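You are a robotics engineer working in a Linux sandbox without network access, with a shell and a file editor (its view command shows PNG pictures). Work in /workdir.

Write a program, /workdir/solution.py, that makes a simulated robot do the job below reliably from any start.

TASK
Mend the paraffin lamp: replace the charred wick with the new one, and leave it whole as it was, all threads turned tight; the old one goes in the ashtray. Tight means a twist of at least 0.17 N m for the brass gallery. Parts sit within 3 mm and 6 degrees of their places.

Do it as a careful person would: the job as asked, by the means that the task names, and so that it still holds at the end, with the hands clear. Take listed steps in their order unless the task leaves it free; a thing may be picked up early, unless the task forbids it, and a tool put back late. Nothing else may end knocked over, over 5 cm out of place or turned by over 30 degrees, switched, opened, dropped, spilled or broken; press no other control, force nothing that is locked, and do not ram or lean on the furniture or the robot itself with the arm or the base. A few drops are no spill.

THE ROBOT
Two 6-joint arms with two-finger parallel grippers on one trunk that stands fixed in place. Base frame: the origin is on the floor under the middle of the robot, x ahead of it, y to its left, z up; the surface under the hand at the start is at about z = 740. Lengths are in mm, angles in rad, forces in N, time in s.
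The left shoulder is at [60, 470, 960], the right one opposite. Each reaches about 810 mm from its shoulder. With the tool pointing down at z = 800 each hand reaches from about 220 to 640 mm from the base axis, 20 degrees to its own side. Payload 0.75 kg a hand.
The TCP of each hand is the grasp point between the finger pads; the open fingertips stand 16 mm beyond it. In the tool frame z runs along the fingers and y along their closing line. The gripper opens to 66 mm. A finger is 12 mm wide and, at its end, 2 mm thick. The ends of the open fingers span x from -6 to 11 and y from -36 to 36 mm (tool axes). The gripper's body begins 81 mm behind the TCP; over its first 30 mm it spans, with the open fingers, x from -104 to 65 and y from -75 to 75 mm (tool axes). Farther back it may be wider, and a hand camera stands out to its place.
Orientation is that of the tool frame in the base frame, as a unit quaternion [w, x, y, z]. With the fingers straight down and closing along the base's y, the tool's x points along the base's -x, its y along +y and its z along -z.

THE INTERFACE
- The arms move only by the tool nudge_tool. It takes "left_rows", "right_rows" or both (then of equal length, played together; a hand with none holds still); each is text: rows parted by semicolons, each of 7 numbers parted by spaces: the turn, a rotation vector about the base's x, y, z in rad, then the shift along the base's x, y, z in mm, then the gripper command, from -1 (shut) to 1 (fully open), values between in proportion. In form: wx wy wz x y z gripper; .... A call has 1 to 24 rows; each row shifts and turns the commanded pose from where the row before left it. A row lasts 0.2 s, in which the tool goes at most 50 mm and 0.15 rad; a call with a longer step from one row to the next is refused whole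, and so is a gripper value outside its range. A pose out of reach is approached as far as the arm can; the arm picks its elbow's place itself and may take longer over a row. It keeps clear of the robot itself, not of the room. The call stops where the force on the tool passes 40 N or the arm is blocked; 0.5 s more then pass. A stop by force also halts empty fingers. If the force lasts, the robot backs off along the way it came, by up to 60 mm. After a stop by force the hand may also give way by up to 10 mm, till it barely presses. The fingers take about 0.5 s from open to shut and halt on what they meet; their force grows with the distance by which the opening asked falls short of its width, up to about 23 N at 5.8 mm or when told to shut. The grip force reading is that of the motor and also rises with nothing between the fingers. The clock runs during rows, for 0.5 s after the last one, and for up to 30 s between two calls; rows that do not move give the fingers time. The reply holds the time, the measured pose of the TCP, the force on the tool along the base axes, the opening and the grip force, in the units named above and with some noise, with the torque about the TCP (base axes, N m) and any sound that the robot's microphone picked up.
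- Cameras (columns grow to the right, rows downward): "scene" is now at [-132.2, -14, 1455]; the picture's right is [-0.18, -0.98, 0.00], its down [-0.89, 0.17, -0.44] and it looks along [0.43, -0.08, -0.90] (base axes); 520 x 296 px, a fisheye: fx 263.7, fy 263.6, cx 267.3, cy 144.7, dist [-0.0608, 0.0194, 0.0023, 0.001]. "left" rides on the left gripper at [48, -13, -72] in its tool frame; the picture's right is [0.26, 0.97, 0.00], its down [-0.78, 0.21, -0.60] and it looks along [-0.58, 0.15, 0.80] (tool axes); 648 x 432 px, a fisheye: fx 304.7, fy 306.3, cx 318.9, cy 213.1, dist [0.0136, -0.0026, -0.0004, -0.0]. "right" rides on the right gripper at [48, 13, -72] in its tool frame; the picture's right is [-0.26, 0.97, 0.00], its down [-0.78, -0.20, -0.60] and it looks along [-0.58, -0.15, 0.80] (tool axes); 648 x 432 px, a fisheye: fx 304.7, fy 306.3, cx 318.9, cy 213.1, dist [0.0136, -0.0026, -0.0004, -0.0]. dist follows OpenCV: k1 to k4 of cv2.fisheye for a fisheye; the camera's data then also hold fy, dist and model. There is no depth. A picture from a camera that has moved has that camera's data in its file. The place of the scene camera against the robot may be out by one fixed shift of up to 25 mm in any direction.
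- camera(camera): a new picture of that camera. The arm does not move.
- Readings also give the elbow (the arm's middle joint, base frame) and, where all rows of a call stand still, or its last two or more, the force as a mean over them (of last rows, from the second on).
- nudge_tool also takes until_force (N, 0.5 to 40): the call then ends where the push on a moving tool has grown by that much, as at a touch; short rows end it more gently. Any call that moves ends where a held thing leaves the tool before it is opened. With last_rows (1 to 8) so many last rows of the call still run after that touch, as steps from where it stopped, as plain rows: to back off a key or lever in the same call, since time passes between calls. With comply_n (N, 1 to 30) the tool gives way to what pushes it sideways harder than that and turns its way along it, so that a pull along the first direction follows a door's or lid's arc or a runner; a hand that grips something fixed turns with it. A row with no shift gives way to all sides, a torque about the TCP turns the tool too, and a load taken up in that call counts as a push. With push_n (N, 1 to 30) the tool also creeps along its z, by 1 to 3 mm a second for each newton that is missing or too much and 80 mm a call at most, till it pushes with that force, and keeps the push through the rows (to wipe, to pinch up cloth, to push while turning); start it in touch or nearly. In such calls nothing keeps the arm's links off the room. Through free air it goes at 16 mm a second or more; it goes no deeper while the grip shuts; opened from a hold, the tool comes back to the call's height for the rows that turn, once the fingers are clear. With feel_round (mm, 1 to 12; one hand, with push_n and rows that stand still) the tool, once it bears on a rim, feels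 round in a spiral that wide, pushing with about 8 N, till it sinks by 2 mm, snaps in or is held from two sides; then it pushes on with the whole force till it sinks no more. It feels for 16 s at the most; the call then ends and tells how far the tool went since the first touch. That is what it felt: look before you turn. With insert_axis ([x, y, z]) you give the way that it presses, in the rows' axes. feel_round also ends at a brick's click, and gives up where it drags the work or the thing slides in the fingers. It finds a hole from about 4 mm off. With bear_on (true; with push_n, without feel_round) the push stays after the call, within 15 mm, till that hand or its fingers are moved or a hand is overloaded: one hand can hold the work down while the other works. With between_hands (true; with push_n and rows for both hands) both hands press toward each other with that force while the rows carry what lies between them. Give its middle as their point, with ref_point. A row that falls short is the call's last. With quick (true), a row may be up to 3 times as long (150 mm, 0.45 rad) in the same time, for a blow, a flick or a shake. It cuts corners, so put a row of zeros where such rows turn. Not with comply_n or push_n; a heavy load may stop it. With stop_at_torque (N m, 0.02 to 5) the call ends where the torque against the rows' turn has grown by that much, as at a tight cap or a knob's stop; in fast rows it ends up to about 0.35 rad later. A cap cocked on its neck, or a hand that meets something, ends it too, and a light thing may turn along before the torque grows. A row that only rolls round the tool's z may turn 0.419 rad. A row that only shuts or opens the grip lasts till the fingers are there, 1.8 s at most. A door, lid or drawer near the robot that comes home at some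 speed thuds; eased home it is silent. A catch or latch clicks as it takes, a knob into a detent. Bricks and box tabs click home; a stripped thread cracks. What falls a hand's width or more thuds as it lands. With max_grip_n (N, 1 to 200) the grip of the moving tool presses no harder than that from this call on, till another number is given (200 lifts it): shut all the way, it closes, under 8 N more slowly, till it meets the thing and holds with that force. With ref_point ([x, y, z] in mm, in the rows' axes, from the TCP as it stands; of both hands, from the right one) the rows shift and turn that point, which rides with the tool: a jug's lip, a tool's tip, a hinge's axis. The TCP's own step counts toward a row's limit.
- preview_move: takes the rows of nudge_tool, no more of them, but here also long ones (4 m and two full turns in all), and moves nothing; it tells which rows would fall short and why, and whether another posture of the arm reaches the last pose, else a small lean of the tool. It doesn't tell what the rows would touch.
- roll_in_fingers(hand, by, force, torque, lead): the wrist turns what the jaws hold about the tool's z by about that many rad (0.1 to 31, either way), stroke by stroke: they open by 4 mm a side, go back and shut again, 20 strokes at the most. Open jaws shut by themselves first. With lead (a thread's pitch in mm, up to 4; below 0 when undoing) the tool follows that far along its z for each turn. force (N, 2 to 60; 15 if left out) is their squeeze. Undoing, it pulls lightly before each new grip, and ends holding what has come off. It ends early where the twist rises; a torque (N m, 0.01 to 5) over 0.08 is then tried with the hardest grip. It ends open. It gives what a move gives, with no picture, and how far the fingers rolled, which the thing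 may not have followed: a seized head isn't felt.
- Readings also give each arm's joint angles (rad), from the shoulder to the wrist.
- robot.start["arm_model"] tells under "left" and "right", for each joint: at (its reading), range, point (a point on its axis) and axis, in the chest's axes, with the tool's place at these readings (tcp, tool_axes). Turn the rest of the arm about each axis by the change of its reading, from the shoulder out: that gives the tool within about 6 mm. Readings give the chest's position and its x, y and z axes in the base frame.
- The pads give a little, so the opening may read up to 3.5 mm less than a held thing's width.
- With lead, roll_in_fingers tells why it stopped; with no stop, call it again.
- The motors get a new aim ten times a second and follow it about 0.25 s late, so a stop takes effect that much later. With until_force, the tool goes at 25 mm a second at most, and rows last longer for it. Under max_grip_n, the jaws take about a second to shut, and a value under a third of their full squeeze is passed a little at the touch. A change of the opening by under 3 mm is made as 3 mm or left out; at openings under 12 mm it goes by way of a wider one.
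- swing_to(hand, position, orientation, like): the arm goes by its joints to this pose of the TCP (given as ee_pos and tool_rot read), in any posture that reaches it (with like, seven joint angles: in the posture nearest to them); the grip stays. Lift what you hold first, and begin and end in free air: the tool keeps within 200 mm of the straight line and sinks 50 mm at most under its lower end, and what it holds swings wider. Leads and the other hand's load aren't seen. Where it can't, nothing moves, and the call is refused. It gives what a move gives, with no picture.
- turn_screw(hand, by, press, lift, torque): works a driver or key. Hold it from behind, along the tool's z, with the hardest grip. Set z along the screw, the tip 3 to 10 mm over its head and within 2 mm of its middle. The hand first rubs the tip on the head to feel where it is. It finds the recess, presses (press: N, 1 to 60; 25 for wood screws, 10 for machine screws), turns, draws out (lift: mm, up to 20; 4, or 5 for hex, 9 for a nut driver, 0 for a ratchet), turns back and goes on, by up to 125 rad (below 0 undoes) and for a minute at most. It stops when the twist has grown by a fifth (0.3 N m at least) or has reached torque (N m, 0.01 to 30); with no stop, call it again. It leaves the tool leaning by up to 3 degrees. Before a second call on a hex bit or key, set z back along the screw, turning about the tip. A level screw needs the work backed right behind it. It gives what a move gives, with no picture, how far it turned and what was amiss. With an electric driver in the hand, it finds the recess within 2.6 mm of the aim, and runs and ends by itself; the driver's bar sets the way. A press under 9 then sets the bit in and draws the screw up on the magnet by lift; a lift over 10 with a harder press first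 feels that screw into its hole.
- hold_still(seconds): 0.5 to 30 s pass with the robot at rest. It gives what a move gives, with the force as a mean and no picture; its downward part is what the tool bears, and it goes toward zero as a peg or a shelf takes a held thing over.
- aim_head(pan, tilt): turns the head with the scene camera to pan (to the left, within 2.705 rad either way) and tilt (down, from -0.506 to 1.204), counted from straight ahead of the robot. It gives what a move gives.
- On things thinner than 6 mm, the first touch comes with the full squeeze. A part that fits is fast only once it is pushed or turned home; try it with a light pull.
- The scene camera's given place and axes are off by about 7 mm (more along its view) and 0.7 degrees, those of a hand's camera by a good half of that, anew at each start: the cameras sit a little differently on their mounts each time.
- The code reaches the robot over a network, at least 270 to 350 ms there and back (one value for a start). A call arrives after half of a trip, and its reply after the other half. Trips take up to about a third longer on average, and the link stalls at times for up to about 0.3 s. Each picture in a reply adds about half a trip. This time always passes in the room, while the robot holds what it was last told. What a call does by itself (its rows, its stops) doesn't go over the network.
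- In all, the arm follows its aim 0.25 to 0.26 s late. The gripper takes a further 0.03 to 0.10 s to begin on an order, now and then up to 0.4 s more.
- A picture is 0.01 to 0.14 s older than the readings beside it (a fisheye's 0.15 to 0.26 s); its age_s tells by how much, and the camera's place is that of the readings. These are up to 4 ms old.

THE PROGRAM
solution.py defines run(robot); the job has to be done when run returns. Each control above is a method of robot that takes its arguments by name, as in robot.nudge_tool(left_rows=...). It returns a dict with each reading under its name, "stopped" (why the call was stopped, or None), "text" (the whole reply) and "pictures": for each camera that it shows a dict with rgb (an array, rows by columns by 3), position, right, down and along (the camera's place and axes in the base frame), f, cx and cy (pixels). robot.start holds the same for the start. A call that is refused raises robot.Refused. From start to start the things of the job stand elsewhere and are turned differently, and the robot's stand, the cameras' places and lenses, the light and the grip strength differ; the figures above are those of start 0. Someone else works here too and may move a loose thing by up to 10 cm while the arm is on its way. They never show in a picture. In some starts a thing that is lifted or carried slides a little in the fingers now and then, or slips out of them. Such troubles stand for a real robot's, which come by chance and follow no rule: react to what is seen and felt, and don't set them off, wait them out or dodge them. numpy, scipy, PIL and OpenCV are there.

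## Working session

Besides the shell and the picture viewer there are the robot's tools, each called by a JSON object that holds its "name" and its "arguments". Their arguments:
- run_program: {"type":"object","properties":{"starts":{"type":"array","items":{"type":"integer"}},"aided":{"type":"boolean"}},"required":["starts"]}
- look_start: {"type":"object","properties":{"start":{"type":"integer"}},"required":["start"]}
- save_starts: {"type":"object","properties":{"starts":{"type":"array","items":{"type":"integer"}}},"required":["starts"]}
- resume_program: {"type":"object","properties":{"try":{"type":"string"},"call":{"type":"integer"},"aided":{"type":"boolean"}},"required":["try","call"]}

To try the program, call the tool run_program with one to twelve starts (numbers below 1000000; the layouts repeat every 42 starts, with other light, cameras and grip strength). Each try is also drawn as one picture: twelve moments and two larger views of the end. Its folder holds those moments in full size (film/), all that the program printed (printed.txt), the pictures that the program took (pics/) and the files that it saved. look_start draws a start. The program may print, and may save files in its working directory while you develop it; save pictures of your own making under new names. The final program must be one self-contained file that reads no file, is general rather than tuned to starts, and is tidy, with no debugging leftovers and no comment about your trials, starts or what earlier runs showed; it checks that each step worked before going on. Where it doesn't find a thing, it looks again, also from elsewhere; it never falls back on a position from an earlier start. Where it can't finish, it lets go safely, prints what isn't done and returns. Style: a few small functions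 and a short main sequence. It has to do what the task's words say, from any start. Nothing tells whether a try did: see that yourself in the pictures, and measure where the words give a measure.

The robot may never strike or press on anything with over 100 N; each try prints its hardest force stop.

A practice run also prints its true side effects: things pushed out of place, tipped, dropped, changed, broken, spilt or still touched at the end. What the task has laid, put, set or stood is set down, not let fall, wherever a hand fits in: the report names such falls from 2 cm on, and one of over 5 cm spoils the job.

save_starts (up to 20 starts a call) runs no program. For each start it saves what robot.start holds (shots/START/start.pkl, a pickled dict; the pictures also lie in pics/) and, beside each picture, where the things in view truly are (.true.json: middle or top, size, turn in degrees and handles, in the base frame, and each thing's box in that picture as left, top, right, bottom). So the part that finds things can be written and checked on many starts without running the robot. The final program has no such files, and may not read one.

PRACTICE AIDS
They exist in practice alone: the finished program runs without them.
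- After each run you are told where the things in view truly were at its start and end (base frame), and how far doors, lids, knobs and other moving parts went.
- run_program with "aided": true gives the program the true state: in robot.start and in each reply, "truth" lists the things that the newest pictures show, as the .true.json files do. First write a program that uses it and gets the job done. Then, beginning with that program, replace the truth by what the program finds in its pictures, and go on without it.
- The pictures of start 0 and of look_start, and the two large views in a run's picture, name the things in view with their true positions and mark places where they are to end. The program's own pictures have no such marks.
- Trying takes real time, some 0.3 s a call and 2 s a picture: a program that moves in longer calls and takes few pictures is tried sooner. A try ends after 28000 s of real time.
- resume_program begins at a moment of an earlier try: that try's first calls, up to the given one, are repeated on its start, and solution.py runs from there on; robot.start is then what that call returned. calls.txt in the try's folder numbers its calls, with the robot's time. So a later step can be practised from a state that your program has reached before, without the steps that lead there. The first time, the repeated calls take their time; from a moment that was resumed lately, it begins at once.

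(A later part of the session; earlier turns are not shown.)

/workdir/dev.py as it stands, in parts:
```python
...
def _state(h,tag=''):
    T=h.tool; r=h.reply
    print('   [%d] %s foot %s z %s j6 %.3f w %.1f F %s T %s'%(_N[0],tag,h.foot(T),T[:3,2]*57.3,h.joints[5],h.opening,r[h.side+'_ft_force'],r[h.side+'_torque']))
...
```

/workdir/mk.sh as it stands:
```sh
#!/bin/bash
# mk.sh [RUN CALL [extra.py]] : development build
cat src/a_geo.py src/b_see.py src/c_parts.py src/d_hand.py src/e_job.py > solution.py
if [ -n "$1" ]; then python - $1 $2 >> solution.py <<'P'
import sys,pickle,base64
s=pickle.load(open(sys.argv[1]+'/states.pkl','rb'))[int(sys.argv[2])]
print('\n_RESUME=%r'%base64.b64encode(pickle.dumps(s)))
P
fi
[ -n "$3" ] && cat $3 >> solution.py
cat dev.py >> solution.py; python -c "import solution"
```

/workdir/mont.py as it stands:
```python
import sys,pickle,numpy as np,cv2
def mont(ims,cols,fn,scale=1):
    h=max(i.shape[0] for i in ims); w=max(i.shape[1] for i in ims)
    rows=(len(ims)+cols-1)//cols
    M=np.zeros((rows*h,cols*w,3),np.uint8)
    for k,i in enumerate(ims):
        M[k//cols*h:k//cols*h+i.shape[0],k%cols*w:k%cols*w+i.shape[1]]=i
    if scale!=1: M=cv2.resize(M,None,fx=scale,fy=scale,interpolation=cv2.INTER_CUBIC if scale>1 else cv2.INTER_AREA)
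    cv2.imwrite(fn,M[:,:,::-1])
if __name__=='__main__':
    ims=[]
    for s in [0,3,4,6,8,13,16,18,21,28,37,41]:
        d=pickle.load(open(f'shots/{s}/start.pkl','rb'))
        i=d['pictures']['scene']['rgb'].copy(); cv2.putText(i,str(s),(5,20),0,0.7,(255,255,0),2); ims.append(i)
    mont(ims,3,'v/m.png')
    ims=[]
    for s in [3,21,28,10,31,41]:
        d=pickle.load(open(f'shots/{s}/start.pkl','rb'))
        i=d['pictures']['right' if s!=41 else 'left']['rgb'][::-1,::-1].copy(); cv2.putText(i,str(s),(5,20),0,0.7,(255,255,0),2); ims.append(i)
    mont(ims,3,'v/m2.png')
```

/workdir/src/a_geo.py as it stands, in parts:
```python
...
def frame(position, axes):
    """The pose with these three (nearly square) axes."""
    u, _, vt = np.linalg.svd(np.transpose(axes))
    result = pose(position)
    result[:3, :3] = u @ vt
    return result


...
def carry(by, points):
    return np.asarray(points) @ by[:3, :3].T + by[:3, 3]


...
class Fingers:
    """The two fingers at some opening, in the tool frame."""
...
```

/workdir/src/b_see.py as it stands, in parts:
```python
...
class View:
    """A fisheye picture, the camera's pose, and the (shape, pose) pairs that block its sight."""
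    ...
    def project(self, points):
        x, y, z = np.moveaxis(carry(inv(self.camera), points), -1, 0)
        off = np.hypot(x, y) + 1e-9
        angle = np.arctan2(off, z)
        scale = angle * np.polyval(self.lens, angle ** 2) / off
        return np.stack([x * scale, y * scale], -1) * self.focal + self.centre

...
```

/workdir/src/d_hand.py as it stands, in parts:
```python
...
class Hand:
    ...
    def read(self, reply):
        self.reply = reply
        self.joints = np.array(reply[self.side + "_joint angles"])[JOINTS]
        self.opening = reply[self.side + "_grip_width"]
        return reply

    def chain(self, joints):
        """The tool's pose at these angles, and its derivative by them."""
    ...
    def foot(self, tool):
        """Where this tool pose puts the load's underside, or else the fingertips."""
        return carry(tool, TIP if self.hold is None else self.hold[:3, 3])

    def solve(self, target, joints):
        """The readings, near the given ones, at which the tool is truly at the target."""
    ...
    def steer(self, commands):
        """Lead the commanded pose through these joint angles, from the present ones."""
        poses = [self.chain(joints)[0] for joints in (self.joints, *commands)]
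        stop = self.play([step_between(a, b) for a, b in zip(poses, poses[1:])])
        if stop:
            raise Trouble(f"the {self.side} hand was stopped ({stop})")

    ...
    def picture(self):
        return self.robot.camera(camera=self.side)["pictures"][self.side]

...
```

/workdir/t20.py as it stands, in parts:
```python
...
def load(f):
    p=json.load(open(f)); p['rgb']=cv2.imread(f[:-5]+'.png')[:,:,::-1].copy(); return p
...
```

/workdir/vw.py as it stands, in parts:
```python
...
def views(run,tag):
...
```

```bash
cd /workdir; grep -v "truth" runs/016_start0/printed.txt | cut -c1-170 | head -260
```

```text
== [0] t=0 step 1 get_ready 
   [5] fit LAMP at [443.6 140.6 739. ] d=[ -6.4  40.6 -10. ] tilt 0.3 sup 0.71/0.61 n 188 (1.6s)
   [13] fit Fingers at [ 1.  -2.5 -5.9] d=[ 1.  -2.5 -5.9] tilt 0.3 sup 0.93/0.00 n 424 (1.2s)
   [13] fit LAMP at [438.7 121.9 755.8] d=[ -4.9 -18.6   6.8] tilt 4.6 sup 0.82/0.45 n 478 (3.5s)
   [13] fit LAMP at [437.1 129.2 750.9] d=[ -6.5 -11.4   1.9] tilt 4.7 sup 0.79/0.00 n 505 (3.9s)
   [13] fit LAMP at [432.3 138.5 739.8] d=[-11.2  -2.1  -9.2] tilt 4.7 sup 0.76/0.37 n 579 (3.9s)
   [13] fit LAMP at [425.7 119.8 756.8] d=[-17.8 -20.8   7.8] tilt 4.4 sup 0.81/0.39 n 568 (3.8s)
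cal left off [-1.8 -0.4  0.4  4.   2.3  0.3] mount [-1.1  2.2  5.8 -0.3  0.1 -0. ] lamp [413.  130.2 748.5] n 4 cost 4.1
== [13] t=28 step 2 transfer shade
   [16] travel foot [412.1 130.6 975.2] z [ 10.3 -10.  -55.5] j6 -0.009 w 66.1 F [-0.1, -0.8, 0.4] T [0.13, -0.02, 0.02]
   [17] fit LAMP at [412.6 130.2 748.9] d=[-0.4 -0.   0.4] tilt 0.1 sup 0.71/0.52 n 357 (0.7s)
      [19] lower [ 0.8 -0.8 30. ] 2.1 [2.0, -1.1, 3.3]
      [20] lower [-1.   0.4 21.7] 1.9 [1.5, -0.5, 4.8]
      [21] lower [-0.7  0.1 14.6] 2.7 [0.8, -0.3, 3.6]
      [22] lower [ 0.4 -0.4  6.4] 2.5 [0.6, -0.4, 3.6]
      [23] lower [ 0.1 -0.1  3.1] 3.0 [1.5, -0.7, 3.9]
      [24] lower [0.1 0.4 0.5] 2.2 [1.7, -1.3, 4.9]
   [25] lower -> 0.5 foot [413.3 130.6 932.4] z [ 11.3 -10.7 -55.1] j6 -0.007 w 66.1 F [-0.4, 1.2, 0.0] T [-0.03, 0.06, -0.02]
   [26] shut_on foot [414.2 130.5 932.4] z [ 11.5 -10.8 -55.1] j6 -0.007 w 46.2 F [4.2, -2.7, 2.5] T [0.12, 0.17, -0.04]
   [30] travel foot [325.1 454.5 773.6] z [ 15.   -1.  -55.3] j6 -0.017 w 46.2 F [2.1, 0.7, -4.6] T [-0.04, -0.07, -0.03]
   [31] fit SHADE at [324.3 454.5 773.5] d=[-0.8 -0.1 -0.1] tilt 0.4 sup 0.76/0.00 n 600 (0.6s)
   [31] sight_load foot [324.3 454.5 773.5] z [ 15.   -1.  -55.3] j6 -0.017 w 46.2 F [2.1, 0.7, -4.6] T [-0.04, -0.07, -0.03]
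      hold [16.1 -0.1 61.2] [-15.4   0.1 -55.2]
      [32] lower [ 2.2  0.6 19.3] -1.7 [1.3, 1.2, 4.2]
      [33] lower [-0.3 -0.4 10.7] -2.3 [0.6, -1.1, 2.8]
      [34] lower [ 0.4 -0.2  5.3] -1.3 [1.7, 0.5, 4.6]
      [35] lower [ 1.5 -0.6  1.8] -1.6 [0.2, -2.3, 7.2]
      [36] lower [ 1.2 -0.5  1.2] -0.4 [-0.3, -2.0, 10.7]
   [38] lower -> 1.2 foot [322.7 455.1 749.3] z [ 14.8  -0.8 -55.3] j6 -0.017 w 46.2 F [0.4, 2.1, -3.3] T [-0.02, -0.09, -0.01]
   [41] fit SHADE at [322.9 455.4 748.9] d=[ 0.2  0.3 -0.4] tilt 0.4 sup 0.78/0.00 n 505 (0.4s)
   [41] park foot [325.3 455.5 836.5] z [ 15.3  -0.7 -55.2] j6 -0.014 w 66.1 F [2.9, 0.4, 0.6] T [0.0, 0.12, -0.02]
== [41] t=89 step 3 transfer chimney
   [44] travel foot [412.1 130.6 977. ] z [  7.2  -6.6 -56.5] j6 0.000 w 66.1 F [3.1, -3.5, -0.7] T [0.1, 0.07, 0.01]
   [45] fit WITH_GALLERY at [412.4 130.6 749.6] d=[-0.3  0.4  0.7] tilt 0.3 sup 0.53/0.35 n 302 (0.3s)
      [46] lower [ 0.2 -1.1 34.5] -1.1 [3.0, -2.4, 2.4]
      [47] lower [-0.4 -0.5 28.2] 0.7 [2.7, -3.7, 3.5]
      [48] lower [-0.9  0.  23.8] 4.2 [1.1, -0.9, 4.3]
      [49] lower [ 1.   0.2 15.5] 4.0 [0.4, -2.2, 3.9]
      [50] lower [-1.3  0.4  6.3] 2.8 [1.0, -2.4, 4.2]
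      [51] lower [-0.7 -0.4  3.1] 3.3 [0.1, -0.1, 3.4]
      [52] lower [0.8 0.3 1.2] 3.3 [1.0, -1.1, 5.0]
      [53] lower [ 1.   0.1 -0.8] 3.1 [1.0, -0.9, 3.9]
   [54] lower -> -0.8 foot [412.1 129.7 936.3] z [  7.7  -7.3 -56.3] j6 0.000 w 66.1 F [-1.6, 0.8, -0.5] T [-0.04, -0.12, 0.1]
   [55] shut_on foot [411.7 130.3 936.2] z [  7.6  -7.2 -56.3] j6 0.000 w 32.2 F [-3.9, 3.2, 0.1] T [-0.16, -0.06, 0.05]
   [58] travel foot [484.9 464.  772.5] z [ 10.3  -0.2 -56.4] j6 -0.003 w 32.2 F [0.9, -0.5, -1.3] T [0.02, 0.07, 0.02]
   [59] fit CHIMNEY at [482.9 464.6 773.5] d=[-2.   0.6  1. ] tilt 0.4 sup 0.58/0.00 n 489 (0.5s)
   [59] sight_load foot [482.9 464.6 773.5] z [ 10.3  -0.2 -56.4] j6 -0.003 w 32.2 F [0.9, -0.5, -1.3] T [0.02, 0.07, 0.02]
      hold [ 20.3   0.6 101.7] [-10.5  -0.4 -56.3]
      [60] lower [ 1.2  0.5 20.5] -0.5 [1.9, 1.0, 3.1]
      [61] lower [-0.1 -1.1 12.6] -0.3 [1.4, -1.2, 3.9]
      [62] lower [-0.2 -1.   5.9] 0.5 [1.2, -1.3, 3.5]
      [63] lower [-0.8 -0.9  2.5] 0.6 [1.5, -1.5, 3.6]
      [64] lower [-0.3  0.2  1.8] 1.7 [1.4, 0.0, 8.4]
   [66] lower -> 1.8 foot [482.8 465.4 750.3] z [ 10.4   0.  -56.4] j6 -0.005 w 32.2 F [-1.6, -0.2, 3.3] T [-0.16, 0.17, 0.01]
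   [69] fit CHIMNEY at [483.2 464.9 750.5] d=[ 0.5 -0.5  0.2] tilt 0.6 sup 0.62/0.43 n 370 (0.3s)
   [69] park foot [485.8 464.  883.8] z [ 10.3   0.1 -56.4] j6 -0.007 w 66.1 F [2.3, -0.9, -1.0] T [-0.06, 0.02, 0.01]
== [69] t=132 step 4 transfer gallery
   [71] travel foot [410.5 132.6 880.6] z [  0.2  -0.1 -57.3] j6 -0.007 w 66.1 F [-1.8, 0.8, -0.8] T [-0.16, -0.02, 0.0]
   [72] fit WITH_GALLERY at [412.4 130.3 750.4] d=[ 0.  -0.3  0.8] tilt 0.2 sup 0.74/0.48 n 516 (0.5s)
      [73] lower [ 0.5  0.1 29.6] -0.4 [1.7, -1.2, 3.2]
      [74] lower [ 0.6  0.  21.3] -0.8 [2.0, -1.1, 3.3]
      [75] lower [ 0.3  0.3 13. ] -1.1 [1.5, -1.4, 3.3]
      [76] lower [-0.9 -1.1  5.6] -0.7 [0.7, -1.1, 3.8]
      [77] lower [-0.5 -0.9  3.3] 0.4 [0.0, -0.7, 2.8]
      [78] lower [0.1 1.3 0.2] -0.7 [1.8, -0.5, 3.6]
   [79] lower -> 0.2 foot [410.6 133.9 846.8] z [  0.5   0.  -57.3] j6 -0.009 w 66.1 F [-1.6, 2.5, -0.8] T [-0.09, -0.03, -0.03]
   [80] shut_on foot [410.6 133.4 846.8] z [  0.5  -0.1 -57.3] j6 -0.009 w 51.5 F [-1.7, 1.8, -0.9] T [-0.15, -0.05, 0.01]
   [81] roll foot [409.7 132.1 846.8] z [  0.6  -0.1 -57.3] j6 0.330 w 51.5 F [-2.9, 3.5, -1.0] T [0.04, -0.07, -0.27]
   [82] roll foot [413.6 126.8 847.4] z [  0.7  -0.3 -57.3] j6 2.501 w 51.5 F [1.2, 0.3, -0.4] T [0.06, 0.32, -0.09]
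   [84] roll foot [416.1 129.9 847.4] z [  0.7  -0.2 -57.3] j6 -2.478 w 66.1 F [-1.3, 0.9, -1.4] T [-0.08, -0.06, 0.15]
   [85] shut_on foot [415.8 130.2 847.4] z [  0.6  -0.1 -57.3] j6 -2.484 w 49.8 F [1.7, -1.4, 0.6] T [0.01, 0.09, 0.19]
   [86] roll foot [413.7 128.  848.2] z [  0.5  -0.1 -57.3] j6 2.475 w 49.8 F [2.4, -2.7, 0.5] T [0.12, 0.21, -0.13]
   [88] roll foot [415.2 131.6 848.8] z [  0.2   0.2 -57.3] j6 -2.473 w 65.8 F [-7.5, 6.9, -0.4] T [-0.13, -0.06, 0.12]
   [89] shut_on foot [416.  130.8 849.3] z [  0.3   0.  -57.3] j6 -2.484 w 51.5 F [-5.7, 6.6, -0.3] T [-0.17, -0.11, 0.02]
   [90] roll foot [414.1 128.1 850.7] z [  0.6  -0.1 -57.3] j6 2.485 w 51.5 F [6.3, -5.5, 3.2] T [0.25, 0.32, -0.17]
   [92] roll foot [416.  131.4 850.2] z [  0.5   0.  -57.3] j6 -2.485 w 66.1 F [-1.6, 2.1, 0.3] T [0.11, 0.01, 0.13]
   [93] shut_on foot [415.3 130.7 850.2] z [  0.5   0.  -57.3] j6 -2.489 w 49.8 F [-6.2, 4.4, 0.0] T [0.09, -0.08, 0.07]
   [94] roll foot [410.5 133.  850.7] z [  0.4  -0.2 -57.3] j6 -0.023 w 49.8 F [-6.4, 6.2, 0.4] T [-0.05, -0.11, -0.14]
   [98] travel foot [319.1 314.3 773.3] z [  0.1  -0.1 -57.3] j6 -0.009 w 49.8 F [0.6, -0.2, -2.4] T [0.0, -0.05, 0.08]
   [99] fit GALLERY at [318.8 314.5 773.5] d=[-0.3  0.2  0.2] tilt 0.9 sup 0.75/0.00 n 776 (0.4s)
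   [99] sight_load foot [318.8 314.5 773.5] z [  0.1  -0.1 -57.3] j6 -0.009 w 49.8 F [0.6, -0.2, -2.4] T [0.0, -0.05, 0.08]
      hold [ 0.4 -0.  35.3] [  0.7  -0.3 -57.3]
      [100] lower [ 1.8 -1.3 19.4] -1.6 [1.5, -0.2, 3.9]
      [101] lower [-0.1  0.2 11.6] -1.4 [1.1, -0.3, 3.5]
      [102] lower [0.  0.5 4.6] -1.5 [1.4, 0.0, 3.4]
      [103] lower [-0.3  0.   2.1] -1.1 [1.0, 0.7, 2.9]
      [104] lower [-0.9 -0.   1.4] -0.1 [-0.5, 2.1, 10.2]
   [106] lower -> 1.4 foot [318.5 314.8 750.7] z [  0.2  -0.  -57.3] j6 -0.003 w 49.8 F [-1.7, 0.4, 1.5] T [0.19, 0.13, 0.11]
   [109] fit GALLERY at [317.2 313.3 750.4] d=[-1.3 -1.4 -0.3] tilt 0.4 sup 0.67/0.31 n 562 (0.3s)
   [109] park foot [318.2 313.1 811. ] z [  0.2  -0.3 -57.3] j6 -0.010 w 65.8 F [3.8, -1.4, -3.1] T [-0.02, 0.05, 0.01]
== [109] t=210 step 5 transfer cone
   [111] travel foot [414.7 128.  886. ] z [  3.7  -3.6 -57.1] j6 -0.007 w 65.8 F [8.9, -9.6, 0.5] T [0.1, 0.06, 0.01]
   [112] fit WITH_CONE at [412.4 130.3 750.3] d=[-0.  -0.  -0.1] tilt 0.1 sup 0.68/0.00 n 558 (0.5s)
      [113] lower [-0.3 -0.2 30.9] -1.3 [5.6, -5.1, 0.7]
      [114] lower [ 1.3 -0.6 28. ] 3.8 [0.9, -1.2, 3.7]
      [115] lower [-0.4  0.6 19.7] 3.5 [1.2, -1.1, 4.4]
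      [116] lower [ 0.7 -0.5 12.7] 4.4 [1.2, -1.3, 4.8]
      [117] lower [0.2 0.  4.1] 3.4 [0.1, -1.3, 3.8]
      [118] lower [-0.5  0.7  1.6] 3.4 [0.5, -0.5, 4.0]
      [119] lower [ 0.2 -0.   0.2] 3.8 [1.4, -1.5, 4.7]
   [120] lower -> 0.2 foot [412.5 130.8 849.9] z [  3.7  -3.6 -57.1] j6 -0.007 w 65.8 F [-5.1, 4.8, 0.4] T [-0.11, 0.02, 0.0]
   [121] shut_on foot [412.7 130.1 849.9] z [  3.8  -3.8 -57.1] j6 -0.007 w 31.1 F [0.9, -1.0, -0.4] T [0.12, 0.03, 0.07]
   [125] travel foot [465.5 295.  771.5] z [  4.3  -2.  -57.1] j6 -0.010 w 31.1 F [1.9, -0.5, -3.5] T [-0.03, -0.02, -0.07]
   [126] fit CONE at [465.4 295.1 770.8] d=[-0.1  0.1 -0.7] tilt 0.7 sup 0.66/0.00 n 354 (0.3s)
   [126] sight_load foot [465.4 295.1 770.8] z [  4.3  -2.  -57.1] j6 -0.010 w 31.1 F [1.9, -0.5, -3.5] T [-0.03, -0.02, -0.07]
      hold [ 3.8  0.  23.6] [ -5.4  -0.  -57. ]
      [127] lower [ 0.3 -0.7 19.6] 1.2 [-0.2, 1.3, 2.5]
      [128] lower [ 0.1  0.2 11.4] 1.0 [-0.2, -0.1, 3.5]
      [129] lower [ 0.7 -0.1  5.4] 1.9 [1.9, 0.0, 3.7]
      [130] lower [ 0.8 -0.1  2. ] 1.8 [1.0, -0.6, 4.2]
      [131] lower [ 0.9 -0.2  1. ] 2.5 [2.2, -0.1, 7.0]
      [132] lower [ 1.3 -0.3  1. ] 4.4 [-3.3, 0.8, 7.9]
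      [133] lower [ 1.3 -0.3  1. ] 6.2 [-4.6, 2.5, 10.5]
   [135] lower -> 1.0 foot [469.3 295.1 750.1] z [  5.1  -2.2 -57. ] j6 -0.010 w 31.1 F [-2.2, 0.9, 4.5] T [0.04, -0.11, 0.02]
   [138] fit CONE at [469.2 294.8 751.5] d=[-0.2 -0.3  1.4] tilt 0.5 sup 0.72/0.00 n 321 (0.2s)
   [138] park foot [468.5 295.  796.7] z [  4.3  -1.9 -57.1] j6 -0.014 w 66.1 F [4.7, -2.4, -2.5] T [0.06, -0.03, -0.05]
== [138] t=252 step 6 find_wick_and_ashtray 
   [139] travel foot [316.4  86.9 921.8] z [  0.1  -0.6 -57.3] j6 -0.012 w 66.1 F [2.1, -4.7, 1.7] T [0.12, -0.04, 0.02]
   [140] fit WICK at [292.9  80.9 748.2] d=[-60.1  50.6  -0.3] tilt 0.1 sup 0.64/0.35 n 80 (0.6s)
   [141] travel foot [315.7  -8.7 915.2] z [ -0.    0.6 -57.3] j6 -0.005 w 66.1 F [-8.0, 15.0, -3.2] T [-0.07, -0.11, 0.0]
   [142] blue [ 323.  -133.8  748.5]
== [142] t=261 step 7 transfer charred wick
   [143] travel foot [410.4 131.7 878.8] z [ 10.3 -10.1 -55.5] j6 -0.007 w 66.1 F [-1.1, 1.8, -0.8] T [0.07, 0.1, -0.09]
   [144] fit WITH_WICK at [411.7 131.3 750.4] d=[-0.7  1.1  0.1] tilt 0.3 sup 0.74/0.00 n 547 (0.5s)
      [145] lower [ 1.7 -2.  30.9] 2.4 [0.6, -1.5, 3.6]
      [146] lower [-0.5  0.5 20.8] 0.2 [-2.8, 1.6, 1.7]
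      [147] lower [ 1.2 -1.5 15.2] 2.6 [0.5, -1.2, 4.6]
      [148] lower [-0.5  0.1  6.8] 2.2 [1.1, -0.8, 4.5]
      [149] lower [0.  0.1 3.1] 2.6 [1.3, -1.0, 3.5]
      [150] lower [-0.3  0.6 -0. ] 1.3 [-0.3, 0.6, 2.9]
   [151] lower -> -0.0 foot [411.  133.1 845.9] z [ 10.8 -10.  -55.4] j6 -0.005 w 66.1 F [-3.6, 3.5, -0.2] T [0.05, 0.0, -0.08]
   [152] shut_on foot [410.9 132.7 845.9] z [ 10.7 -10.1 -55.4] j6 -0.005 w 23.0 F [-3.9, 3.7, 0.3] T [0.1, 0.02, -0.04]
   [156] travel foot [ 316.3 -117.5  800.4] z [  6.1 -13.8 -55.3] j6 -0.007 w 23.0 F [-0.3, -0.3, -3.8] T [-0.1, -0.05, 0.03]
   [157] fit WICK at [ 318.4 -121.4  799.8] d=[ 2.2 -3.9 -0.6] tilt 1.0 sup 0.64/0.00 n 188 (0.2s)
   [157] sight_load foot [ 318.4 -121.4  799.8] z [  6.1 -13.8 -55.3] j6 -0.007 w 23.0 F [-0.3, -0.3, -3.8] T [-0.1, -0.05, 0.03]
      hold [ 5.3  0.4 41.2] [-14.2  -0.4 -55.5]
   [157] blue [ 325.  -134.8  748.5]
   [160] travel foot [ 319.4 -116.5  793.1] z [  5.2 -13.  -55.6] j6 -0.007 w 23.0 F [-1.4, 4.6, 0.4] T [0.0, 0.1, -0.05]
      [161] lower [ 1.8 -0.3 36.6] 0.0 [1.3, -2.4, 3.0]
      [162] lower [ 1.8 -0.2 28.3] -0.3 [1.8, -2.2, 3.7]
      [163] lower [ 0.7  1.  21. ] 0.4 [1.5, -1.2, 3.1]
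      [164] lower [-1.5 -0.4 13.4] 0.8 [1.3, -2.1, 3.6]
      [165] lower [-1.2 -0.8  5.5] 0.9 [0.6, -1.7, 3.8]
      [166] lower [-1.3  1.1  0.8] -0.5 [-1.7, 3.7, 4.3]
      [167] lower [-0.9  0.7  0.9] 1.4 [-3.4, 7.4, 6.3]
      [168] lower [-0.4 -0.5  0.4] 2.7 [-5.2, 9.7, 5.6]
      [169] lower [ 0.3 -1.   0.6] 4.7 [-3.3, 7.2, 7.8]
      [170] lower [ 1.1 -2.6  0.7] 6.6 [4.7, -10.6, 10.6]
   [172] lower -> 0.7 foot [ 319.4 -121.   754. ] z [  5.5 -14.3 -55.2] j6 -0.007 w 23.0 F [3.5, -9.0, 3.2] T [0.15, 0.16, 0.03]
   [175] fit WICK at [ 318.9 -120.9  753.2] d=[-0.4  0.1 -0.8] tilt 0.4 sup 0.70/0.00 n 178 (0.2s)
   [175] throw_away foot [ 316.1 -113.2  808.8] z [  5.1 -13.1 -55.6] j6 -0.007 w 66.1 F [-1.3, 3.0, -2.2] T [-0.11, -0.08, -0.02]
== [175] t=308 step 8 transfer new wick
   [177] travel foot [293.3  82.1 809. ] z [  7.7 -12.4 -55.4] j6 0.002 w 66.1 F [0.2, 0.2, 0.8] T [0.03, 0.03, -0.05]
   [178] fit WICK at [292.7  82.5 749.4] d=[-0.2  1.6  1.3] tilt 0.5 sup 0.72/0.00 n 172 (0.2s)
      [179] lower [ 0.6 -1.5 30.3] -0.4 [2.1, -1.0, 4.9]
      [180] lower [-0.8  0.8 19.8] -2.9 [-0.8, 1.5, 3.5]
      [181] lower [-0.9  0.8 11.7] -3.1 [-0.8, 1.9, 3.0]
      [182] lower [-0.1 -2.6  6.3] -1.4 [0.9, -1.9, 3.6]
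      [183] lower [ 0.2 -1.1  2. ] -2.0 [-0.9, 3.0, 3.0]
      [184] lower [ 0.4 -1.   0.4] -1.8 [0.0, -1.3, 3.7]
   [185] lower -> 0.4 foot [292.5  83.  773.9] z [  7.8 -12.3 -55.4] j6 -0.005 w 66.1 F [-0.8, 2.0, -0.3] T [0.13, 0.0, -0.06]
   [186] shut_on foot [293.   81.3 774.6] z [  7.8 -12.6 -55.3] j6 -0.005 w 23.5 F [-0.2, 0.1, 0.2] T [0.06, -0.03, -0.04]
   [188] travel foot [409.5 131.  853.7] z [ 10.6 -10.1 -55.4] j6 0.003 w 23.5 F [-5.0, 6.6, -1.1] T [-0.01, 0.02, -0.05]
   [189] fit WICK at [410.4 129.7 854.7] d=[ 0.9 -1.3  1. ] tilt 1.2 sup 0.73/0.00 n 198 (0.2s)
   [189] sight_load foot [410.4 129.7 854.7] z [ 10.6 -10.1 -55.4] j6 0.003 w 23.5 F [-5.0, 6.6, -1.1] T [-0.01, 0.02, -0.05]
      hold [ 7.7 -0.3 38.9] [-13.8   0.9 -55.6]
   [189] fit FONT at [412.  130.4 750.7] d=[ 0.3 -0.9  0.3] tilt 0.3 sup 0.71/0.42 n 418 (0.5s)
      [190] lower [ 2.1 -2.4 31. ] 0.1 [1.3, -0.3, 3.9]
      [191] lower [ 0.5 -1.7 24.8] -0.1 [1.4, -0.9, 3.0]
      [192] lower [ 0.1 -0.6 18.3] -0.6 [0.3, -0.7, 3.2]
      [193] lower [ 0.5  0.  12.7] -0.2 [1.4, -1.5, 4.0]
      [194] lower [ 0.6 -0.1  6.8] -0.1 [1.8, -2.1, 4.2]
      [195] lower [0.4 0.4 2.3] -0.5 [-1.9, 1.0, 3.7]
      [196] lower [0.2 0.6 0.4] -0.6 [0.7, -0.4, 3.6]
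      [197] lower [ 0.6  0.2 -1.2] -0.5 [3.7, -2.5, 8.4]
   [199] lower -> -1.2 foot [412.2 130.7 820.9] z [ 10.7  -9.9 -55.4] j6 0.003 w 23.5 F [-3.1, 5.0, -1.2] T [-0.11, -0.21, -0.03]
   [202] fit WICK at [411.1 131.5 823.1] d=[-0.8  1.1  1.4] tilt 0.4 sup 0.69/0.00 n 172 (0.2s)
   [202] put_on foot [410.6 131.1 884.2] z [ 10.2  -9.8 -55.5] j6 0.000 w 66.1 F [1.1, -0.6, -2.5] T [-0.07, -0.13, 0.01]
== [202] t=346 step 9 transfer cone
   [204] travel foot [468.8 295.3 795.4] z [  4.4  -1.9 -57.1] j6 -0.012 w 66.1 F [-4.6, 3.4, -0.6] T [-0.09, -0.02, 0.03]
   [205] fit CONE at [469.  294.8 750.4] d=[-0.3 -0.3  0.3] tilt 0.4 sup 0.70/0.00 n 323 (0.2s)
      [206] lower [ 2.8 -0.5 34.8] 1.2 [2.0, -0.4, 3.8]
      [207] lower [ 0.6  0.1 24.8] -0.7 [-1.8, 1.1, 2.8]
      [208] lower [ 1.3  0.3 18. ] 0.4 [1.8, 0.6, 4.5]
      [209] lower [-0.1  0.7  9.5] -0.1 [1.5, 0.4, 3.6]
      [210] lower [-1.1 -0.2  3. ] -0.8 [1.7, 0.2, 2.3]
      [211] lower [-0.8 -0.7  2.2] 0.2 [2.0, -1.1, 1.9]
      [212] lower [-0.4 -0.9  0.3] 0.1 [-0.8, 0.6, 3.6]
   [213] lower -> 0.3 foot [468.9 294.6 758.2] z [  4.8  -2.2 -57.1] j6 -0.007 w 66.1 F [-4.1, 2.6, 1.6] T [-0.06, 0.17, 0.04]
   [214] shut_on foot [468.5 295.3 758.1] z [  4.7  -2.  -57.1] j6 0.000 w 31.1 F [-7.6, 3.6, 0.9] T [0.0, -0.1, 0.03]
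   [218] travel foot [413.8 129.4 875.5] z [  3.8  -3.5 -57.1] j6 -0.007 w 31.1 F [7.8, -8.5, -0.6] T [0.14, 0.07, 0.01]
   [219] fit CONE at [413.9 129.7 874.6] d=[ 0.   0.2 -0.9] tilt 0.8 sup 0.64/0.00 n 355 (0.3s)
   [219] sight_load foot [413.9 129.7 874.6] z [  3.8  -3.5 -57.1] j6 -0.007 w 31.1 F [7.8, -8.5, -0.6] T [0.14, 0.07, 0.01]
      hold [ 3.9  0.2 23.8] [ -5.5  -0.6 -57. ]
   [219] fit WITH_WICK at [412.6 131.  750. ] d=[ 0.6  0.6 -0.7] tilt 0.2 sup 0.66/0.27 n 383 (0.5s)
      [220] lower [-0.2 -0.5 30.3] -0.4 [3.3, -4.3, 1.5]
      [221] lower [-0.2 -0.5 26.5] 1.9 [0.8, -0.4, 2.3]
      [222] lower [-0.1  0.  22.9] 4.3 [1.1, -2.1, 4.7]
      [223] lower [-0.8  0.7 16.7] 4.0 [1.8, -0.6, 3.4]
      [224] lower [-0.3  0.4 10.6] 4.0 [1.0, 0.4, 3.5]
      [225] lower [ 0.7 -0.   6. ] 5.3 [2.2, -2.2, 6.3]
      [226] lower [ 0.7 -0.   5.5] 8.4 [-0.8, 1.7, 9.2]
   [228] lower -> 5.5 foot [412.6 130.9 847.4] z [  4.3  -4.  -57. ] j6 -0.007 w 31.1 F [-6.2, 5.8, 2.7] T [0.04, -0.01, 0.03]
Traceback (most recent call last):
  File "solution.py", line 1012, in run
    try: _run(r)
         ~~~~^^^
  File "solution.py", line 913, in run
    job.transfer(part, job.put_on)
    ~~~~~~~~~~~~^^^^^^^^^^^^^^^^^^
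  File "solution.py", line 993, in g
    try: f(j,*a)
         ~^^^^^^
  File "solution.py", line 902, in transfer
    put(part)
    ~~~^^^^^^
  File "solution.py", line 1001, in g
    r=f(s,*a,**k); h=getattr(s,'hand',s); _state(h,name+(' -> %.1f'%r if isinstance(r,float) else ''))
  File "solution.py", line 865, in put_on
    raise Trouble(f"the {part.name} stuck {height:.0f} mm over its seat")
<run_path>.Trouble: the cone stuck 5 mm over its seat
CRASH
real time 453 cpu 30 sim 384
```

```bash
cd /workdir; cat > fits.py <<'E'
import sys,pickle,cv2,numpy as np
from mont import mont
S=pickle.load(open(sys.argv[1]+'/shots.pkl','rb')); sel=sys.argv[2] if len(sys.argv)>2 else ''
if ':' in sel: a,b=map(int,sel.split(':')); S=[s for s in S if a<=int(s[0].split()[0])<=b]
elif sel: S=[s for s in S if any(x in s[0] for x in sel.split(','))]
mont([cv2.imdecode(b,1)[:,:,::-1] for t,b in S][:18],min(6,len(S)),'v/a.png',float(sys.argv[3]) if len(sys.argv)>3 else .8); print(len(S))
E
python fits.py runs/016_start0 150:230
```

```text
10
```

View /workdir/v/a.png

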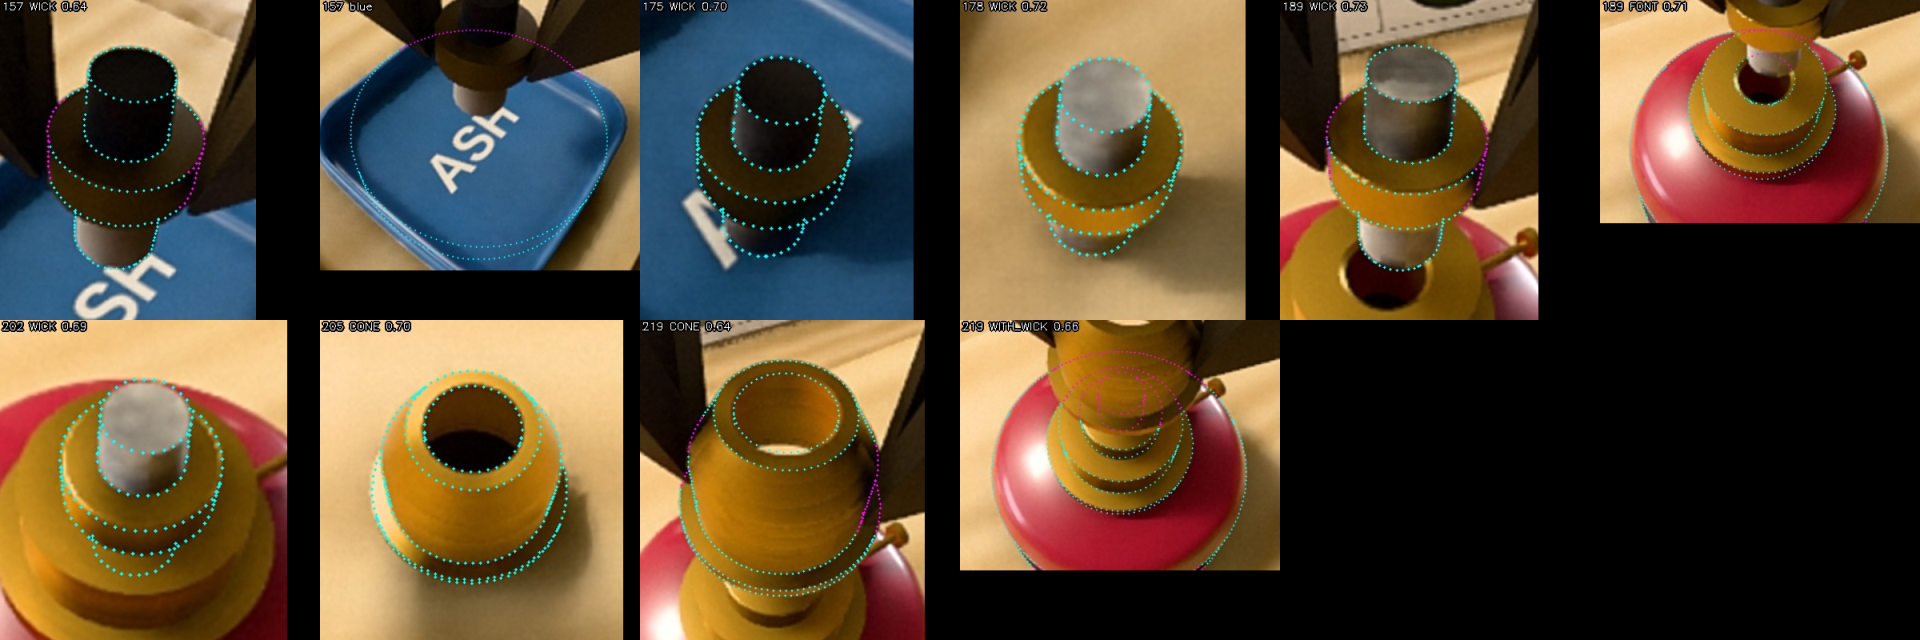

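```bash
cd /workdir; python -c "
import pickle
S=pickle.load(open('runs/016_start0/states.pkl','rb')); print([(n,s['step'],s['held']) for n,s in S.items()])
L=pickle.load(open('runs/016_start0/log.pkl','rb'))
for n,k,r in L[1:]:
    if 'left_ft_force' in r and r['n'] in (27,56,95,96,122,153,187,215): print(r['n'],r['left_ft_force'],r['left_ee_pos'])
"; cat > x1.py <<'E'
def _instead(j):
    h=j.hand; h.hold=frame((3.9,.2,23.8),[np.cross((0,1,0),(-.096,-.01,-.995)),(0,1,0),(-.096,-.01,-.995)])
    def wiggle(R,turns=2):
        tool,slope=h.chain(h.joints+h.offsets); at=h.foot(tool)
        wrist=(slope[:3]+np.cross(slope[3:].T,at-tool[:3,3]).T)[:2,3:5]
        a=np.linspace(0,2*np.pi*turns,8*turns+1)[1:]; r=R*np.minimum(1,np.minimum(a/3,(a[-1]-a)/3))
        h.steer([h.joints+np.r_[0,0,0,np.linalg.solve(wrist,(x*np.cos(t),x*np.sin(t))),0] for x,t in zip(r,a)])
        _state(h,'wiggle %.1f'%R); h.picture()
    _state(h,'start')
    for R in (1.5,2.5,3.5): wiggle(R)
E
./mk.sh runs/016_start0 215 x1.py
```

```text
[(0, 1, None), (13, 2, None), (27, 2, 5), (41, 3, None), (56, 3, 4), (69, 4, None), (96, 4, 3), (109, 5, None), (122, 5, 2), (138, 6, None), (142, 7, None), (153, 7, 0), (175, 8, None), (187, 8, 1), (202, 9, None), (215, 9, 2)]
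27 [-1.1, 0.8, -3.2] [418.5, 121.6, 1032.6]
56 [1.3, -0.2, -1.5] [417.8, 121.2, 982.0]
95 [2.8, -2.1, -8.0] [417.4, 121.5, 870.0]
96 [5.3, -4.6, -1.4] [419.1, 121.9, 930.2]
122 [6.4, -5.7, -1.3] [420.0, 119.0, 891.9]
153 [1.6, -1.7, -2.5] [414.1, 121.1, 893.7]
187 [1.7, -2.1, -1.6] [292.9, 69.3, 819.8]
215 [1.0, -0.7, -2.7] [478.7, 285.1, 800.4]
```

{"name": "resume_program", "arguments": {"try": "runs/016_start0", "call": 226, "aided": true}}

```text
start 0: the program ran to its end; ended at 397 s after 7 calls; force stops 0; side effects: pl cone is still touched; picture: runs/017_start0/film.png
truly, at the start (base frame, mm): wick middle [300.0, 82.0, 769.0], turned 95.0 degrees; glass chimney middle [420.0, 130.0, 903.0], turned -90.0 degrees; opal shade middle [420.0, 130.0, 915.0], turned -90.0 degrees; brass gallery middle [420.0, 130.0, 843.0], turned -90.0 degrees; dish top [330.0, -130.0, 753.0], turned -90.0 degrees; ashtray middle [330.0, -130.0, 758.0], turned -90.0 degrees; lamp font middle [420.0, 130.0, 795.0], turned -90.0 degrees; lamp board middle [400.0, 130.0, 756.0], turned -90.0 degrees
truly, at the end (base frame, mm): wick middle [419.0, 129.0, 842.0], turned 109.0 degrees; burner cone middle [419.0, 129.0, 860.0], turned -90.0 degrees; glass chimney middle [493.0, 463.0, 804.0], turned -47.0 degrees; opal shade middle [333.0, 454.0, 779.0], turned -50.0 degrees; brass gallery middle [327.0, 314.0, 767.0], turned 58.0 degrees; charred wick middle [324.0, -119.0, 773.0], turned -112.0 degrees; dish top [330.0, -130.0, 753.0], turned -90.0 degrees; lamp font middle [420.0, 130.0, 795.0], turned -90.0 degrees; lamp board middle [400.0, 130.0, 756.0], turned -90.0 degrees; ashtray middle [330.0, -130.0, 758.0], turned -90.0 degrees;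 lamp leaflet middle [702.0, 14.0, 873.0], turned -95.0 degrees
      [216] truth wick [419.0, 130.0, 841.0] yaw 111.0 tilt 2 foot 820.0
      [216] truth glass chimney [493.0, 463.0, 804.0] yaw -47.0 tilt 0 foot 749.0
      [216] truth opal shade [333.0, 454.0, 779.0] yaw -50.0 tilt 0 foot 749.0
      [216] truth brass gallery [327.0, 314.0, 767.0] yaw 58.0 tilt 0 foot 749.0
      [216] truth lamp font [420.0, 130.0, 795.0] yaw -90.0 tilt 0 foot 749.0
      [216] truth lamp board [400.0, 130.0, 756.0] yaw -90.0 tilt 0 foot 740.0
      [216] truth ashtray [330.0, -130.0, 758.0] yaw -90.0 tilt 0 foot 749.0
      [216] truth lamp leaflet [702.0, 14.0, 873.0] yaw -95.0 tilt 0 foot 740.0
   [216] start foot [413.  130.8 847.4] z [  4.4  -4.  -57. ] j6 -0.007 w 31.1 F [-1.1, 0.9, 7.3] T [0.19, 0.22, 0.01]
   [217] wiggle 1.5 foot [413.5 130.  847.5] z [  4.5  -4.2 -57. ] j6 -0.007 w 31.1 F [-6.2, 5.8, 8.1] T [-0.05, 0.09, 0.0]
      [218] truth burner cone [420.0, 129.0, 860.0] yaw -90.0 tilt 0 foot 847.0
      [218] truth charred wick [324.0, -119.0, 773.0] yaw -112.0 tilt 0 foot 753.0
      [219] truth wick [419.0, 129.0, 841.0] yaw 111.0 tilt 2 foot 820.0
      [219] truth burner cone [420.0, 129.0, 860.0] yaw -90.0 tilt 1 foot 846.0
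   [219] wiggle 2.5 foot [413.1 129.5 846.5] z [  4.3  -4.4 -57. ] j6 -0.009 w 31.1 F [-2.1, 2.9, 9.7] T [0.2, 0.28, 0.12]
      [220] truth wick [419.0, 129.0, 841.0] yaw 110.0 tilt 2 foot 820.0
      [221] truth wick [419.0, 129.0, 841.0] yaw 109.0 tilt 6 foot 820.0
      [221] truth burner cone [419.0, 129.0, 860.0] yaw -90.0 tilt 3 foot 845.0
   [221] wiggle 3.5 foot [412.7 129.7 847. ] z [  4.2  -4.2 -57. ] j6 -0.009 w 31.1 F [-4.8, 4.5, 9.6] T [-0.01, 0.32, -0.04]
      [222] truth wick [419.0, 129.0, 842.0] yaw 109.0 tilt 6 foot 820.0
EXIT
real time 34 cpu 1 sim 396
```

```bash
cd /workdir; ls runs/017_start0/pics runs/017_start0/film | tail -30; python - <<'E'
import cv2,glob,numpy as np
fs=sorted(glob.glob('runs/017_start0/pics/*_left.png'))[-3:]
ims=[]
for f in fs:
    im=cv2.imread(f)[::-1,::-1][130:400,200:450]; im=(255*(im/255.)**.75).astype(np.uint8); ims.append(cv2.resize(im,None,fx=2.6,fy=2.6,interpolation=cv2.INTER_CUBIC))
cv2.imwrite('v/a.png',np.hstack(ims))
E
```

```text
runs/017_start0/film:
00_0s.png
01_16s.png
02_60s.png
03_78s.png
04_100s.png
05_120s.png
06_154s.png
07_186s.png
08_234s.png
09_275s.png
10_342s.png
11_397s.png

runs/017_start0/pics:
267_left.json
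267_left.png
269_left.json
269_left.png
271_left.json
271_left.png
```

View /workdir/v/a.png

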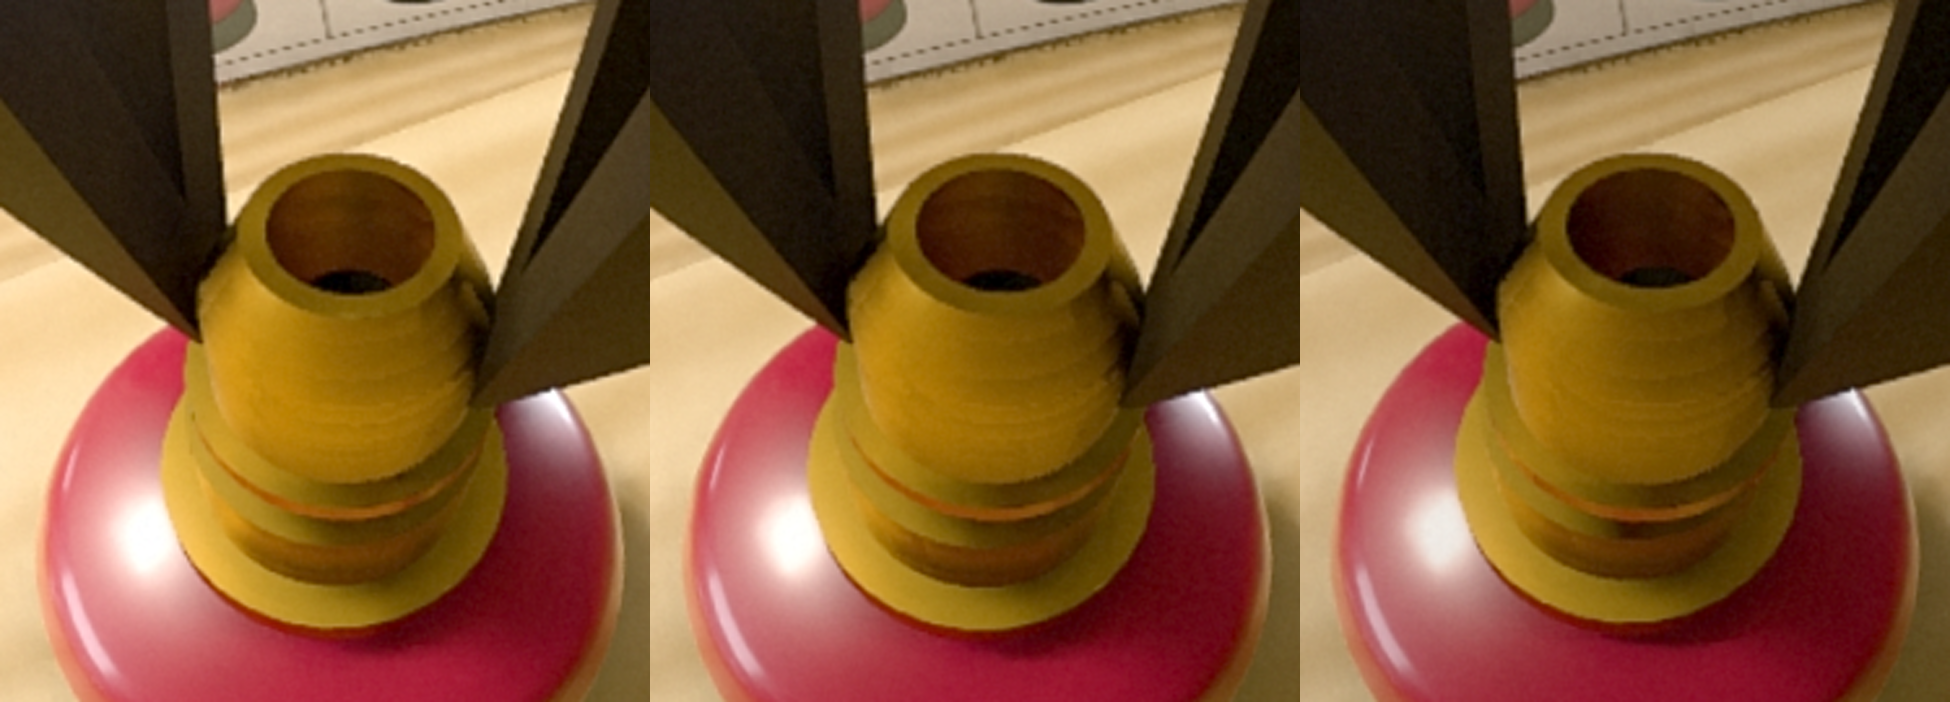

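```bash
cd /workdir; cat > vv.py <<'E'
import json,cv2,time,numpy as np,glob,pickle,sys
for f in ('a_geo','b_see','c_parts','d_hand','e_job'): exec(open(f'src/{f}.py').read())
np.set_printoptions(precision=1,suppress=True,linewidth=200)
from mont import mont
def load(f):
    p=json.load(open(f)); p['rgb']=cv2.imread(f[:-5]+'.png')[:,:,::-1].copy(); return p
def fits(run,shape=None,n=None):
    js=[(f,json.load(open(f))) for f in sorted(glob.glob(run+'/pics/*.json')) if 'true' not in f]; out=[]
    for v in pickle.load(open(run+'/views.pkl','rb')):
        if shape and v['shape']!=shape or n and v['n']!=n or not v['pic']: continue
        f=[f for f,j in js if np.allclose(j['position'],v['pic']['position'],atol=.06) and np.allclose(j['along'],v['pic']['along'],atol=2e-3)][-1]
        w=View(load(f),v['camera'],[(Fingers(g) if s=='Fingers' else globals()[s],p) for s,g,p in v['screens']]); w.d=v; w.f=f; out.append(w)
    return out
def rings(w,place,R,s=6,pad=30):
    im=cv2.resize((255*(w.rgb/255.)**.7).astype(np.uint8),None,fx=s,fy=s,interpolation=cv2.INTER_CUBIC); a=np.linspace(0,2*np.pi,48); A=[]
    for k,(r,z) in enumerate(R):
        U=w.project(carry(place,np.c_[r*np.cos(a),r*np.sin(a),0*a+z])); A+=list(U)
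        for u in U: cv2.circle(im,tuple(np.round((u+.5)*s-.5).astype(int)),1,[(0,255,255),(255,0,255),(0,255,0),(255,255,255),(0,0,255)][k%5],-1)
    lo=np.maximum(np.min(A,0)-pad,0).astype(int)*s; hi=(np.max(A,0)+pad).astype(int)*s
    return im[lo[1]:hi[1],lo[0]:hi[0]][::-1,::-1]
E
python - <<'E'
from vv import *
ims=[rings(w,w.d['place'],[(8.1,27.1),(8.1,16),(8.1,13),(8.1,10)]) for w in fits('runs/016_start0','CONE') if w.d['n'] in (126,205,219)]
mont(ims,3,'v/a.png',.9)
E
```

```text
(no output)
```

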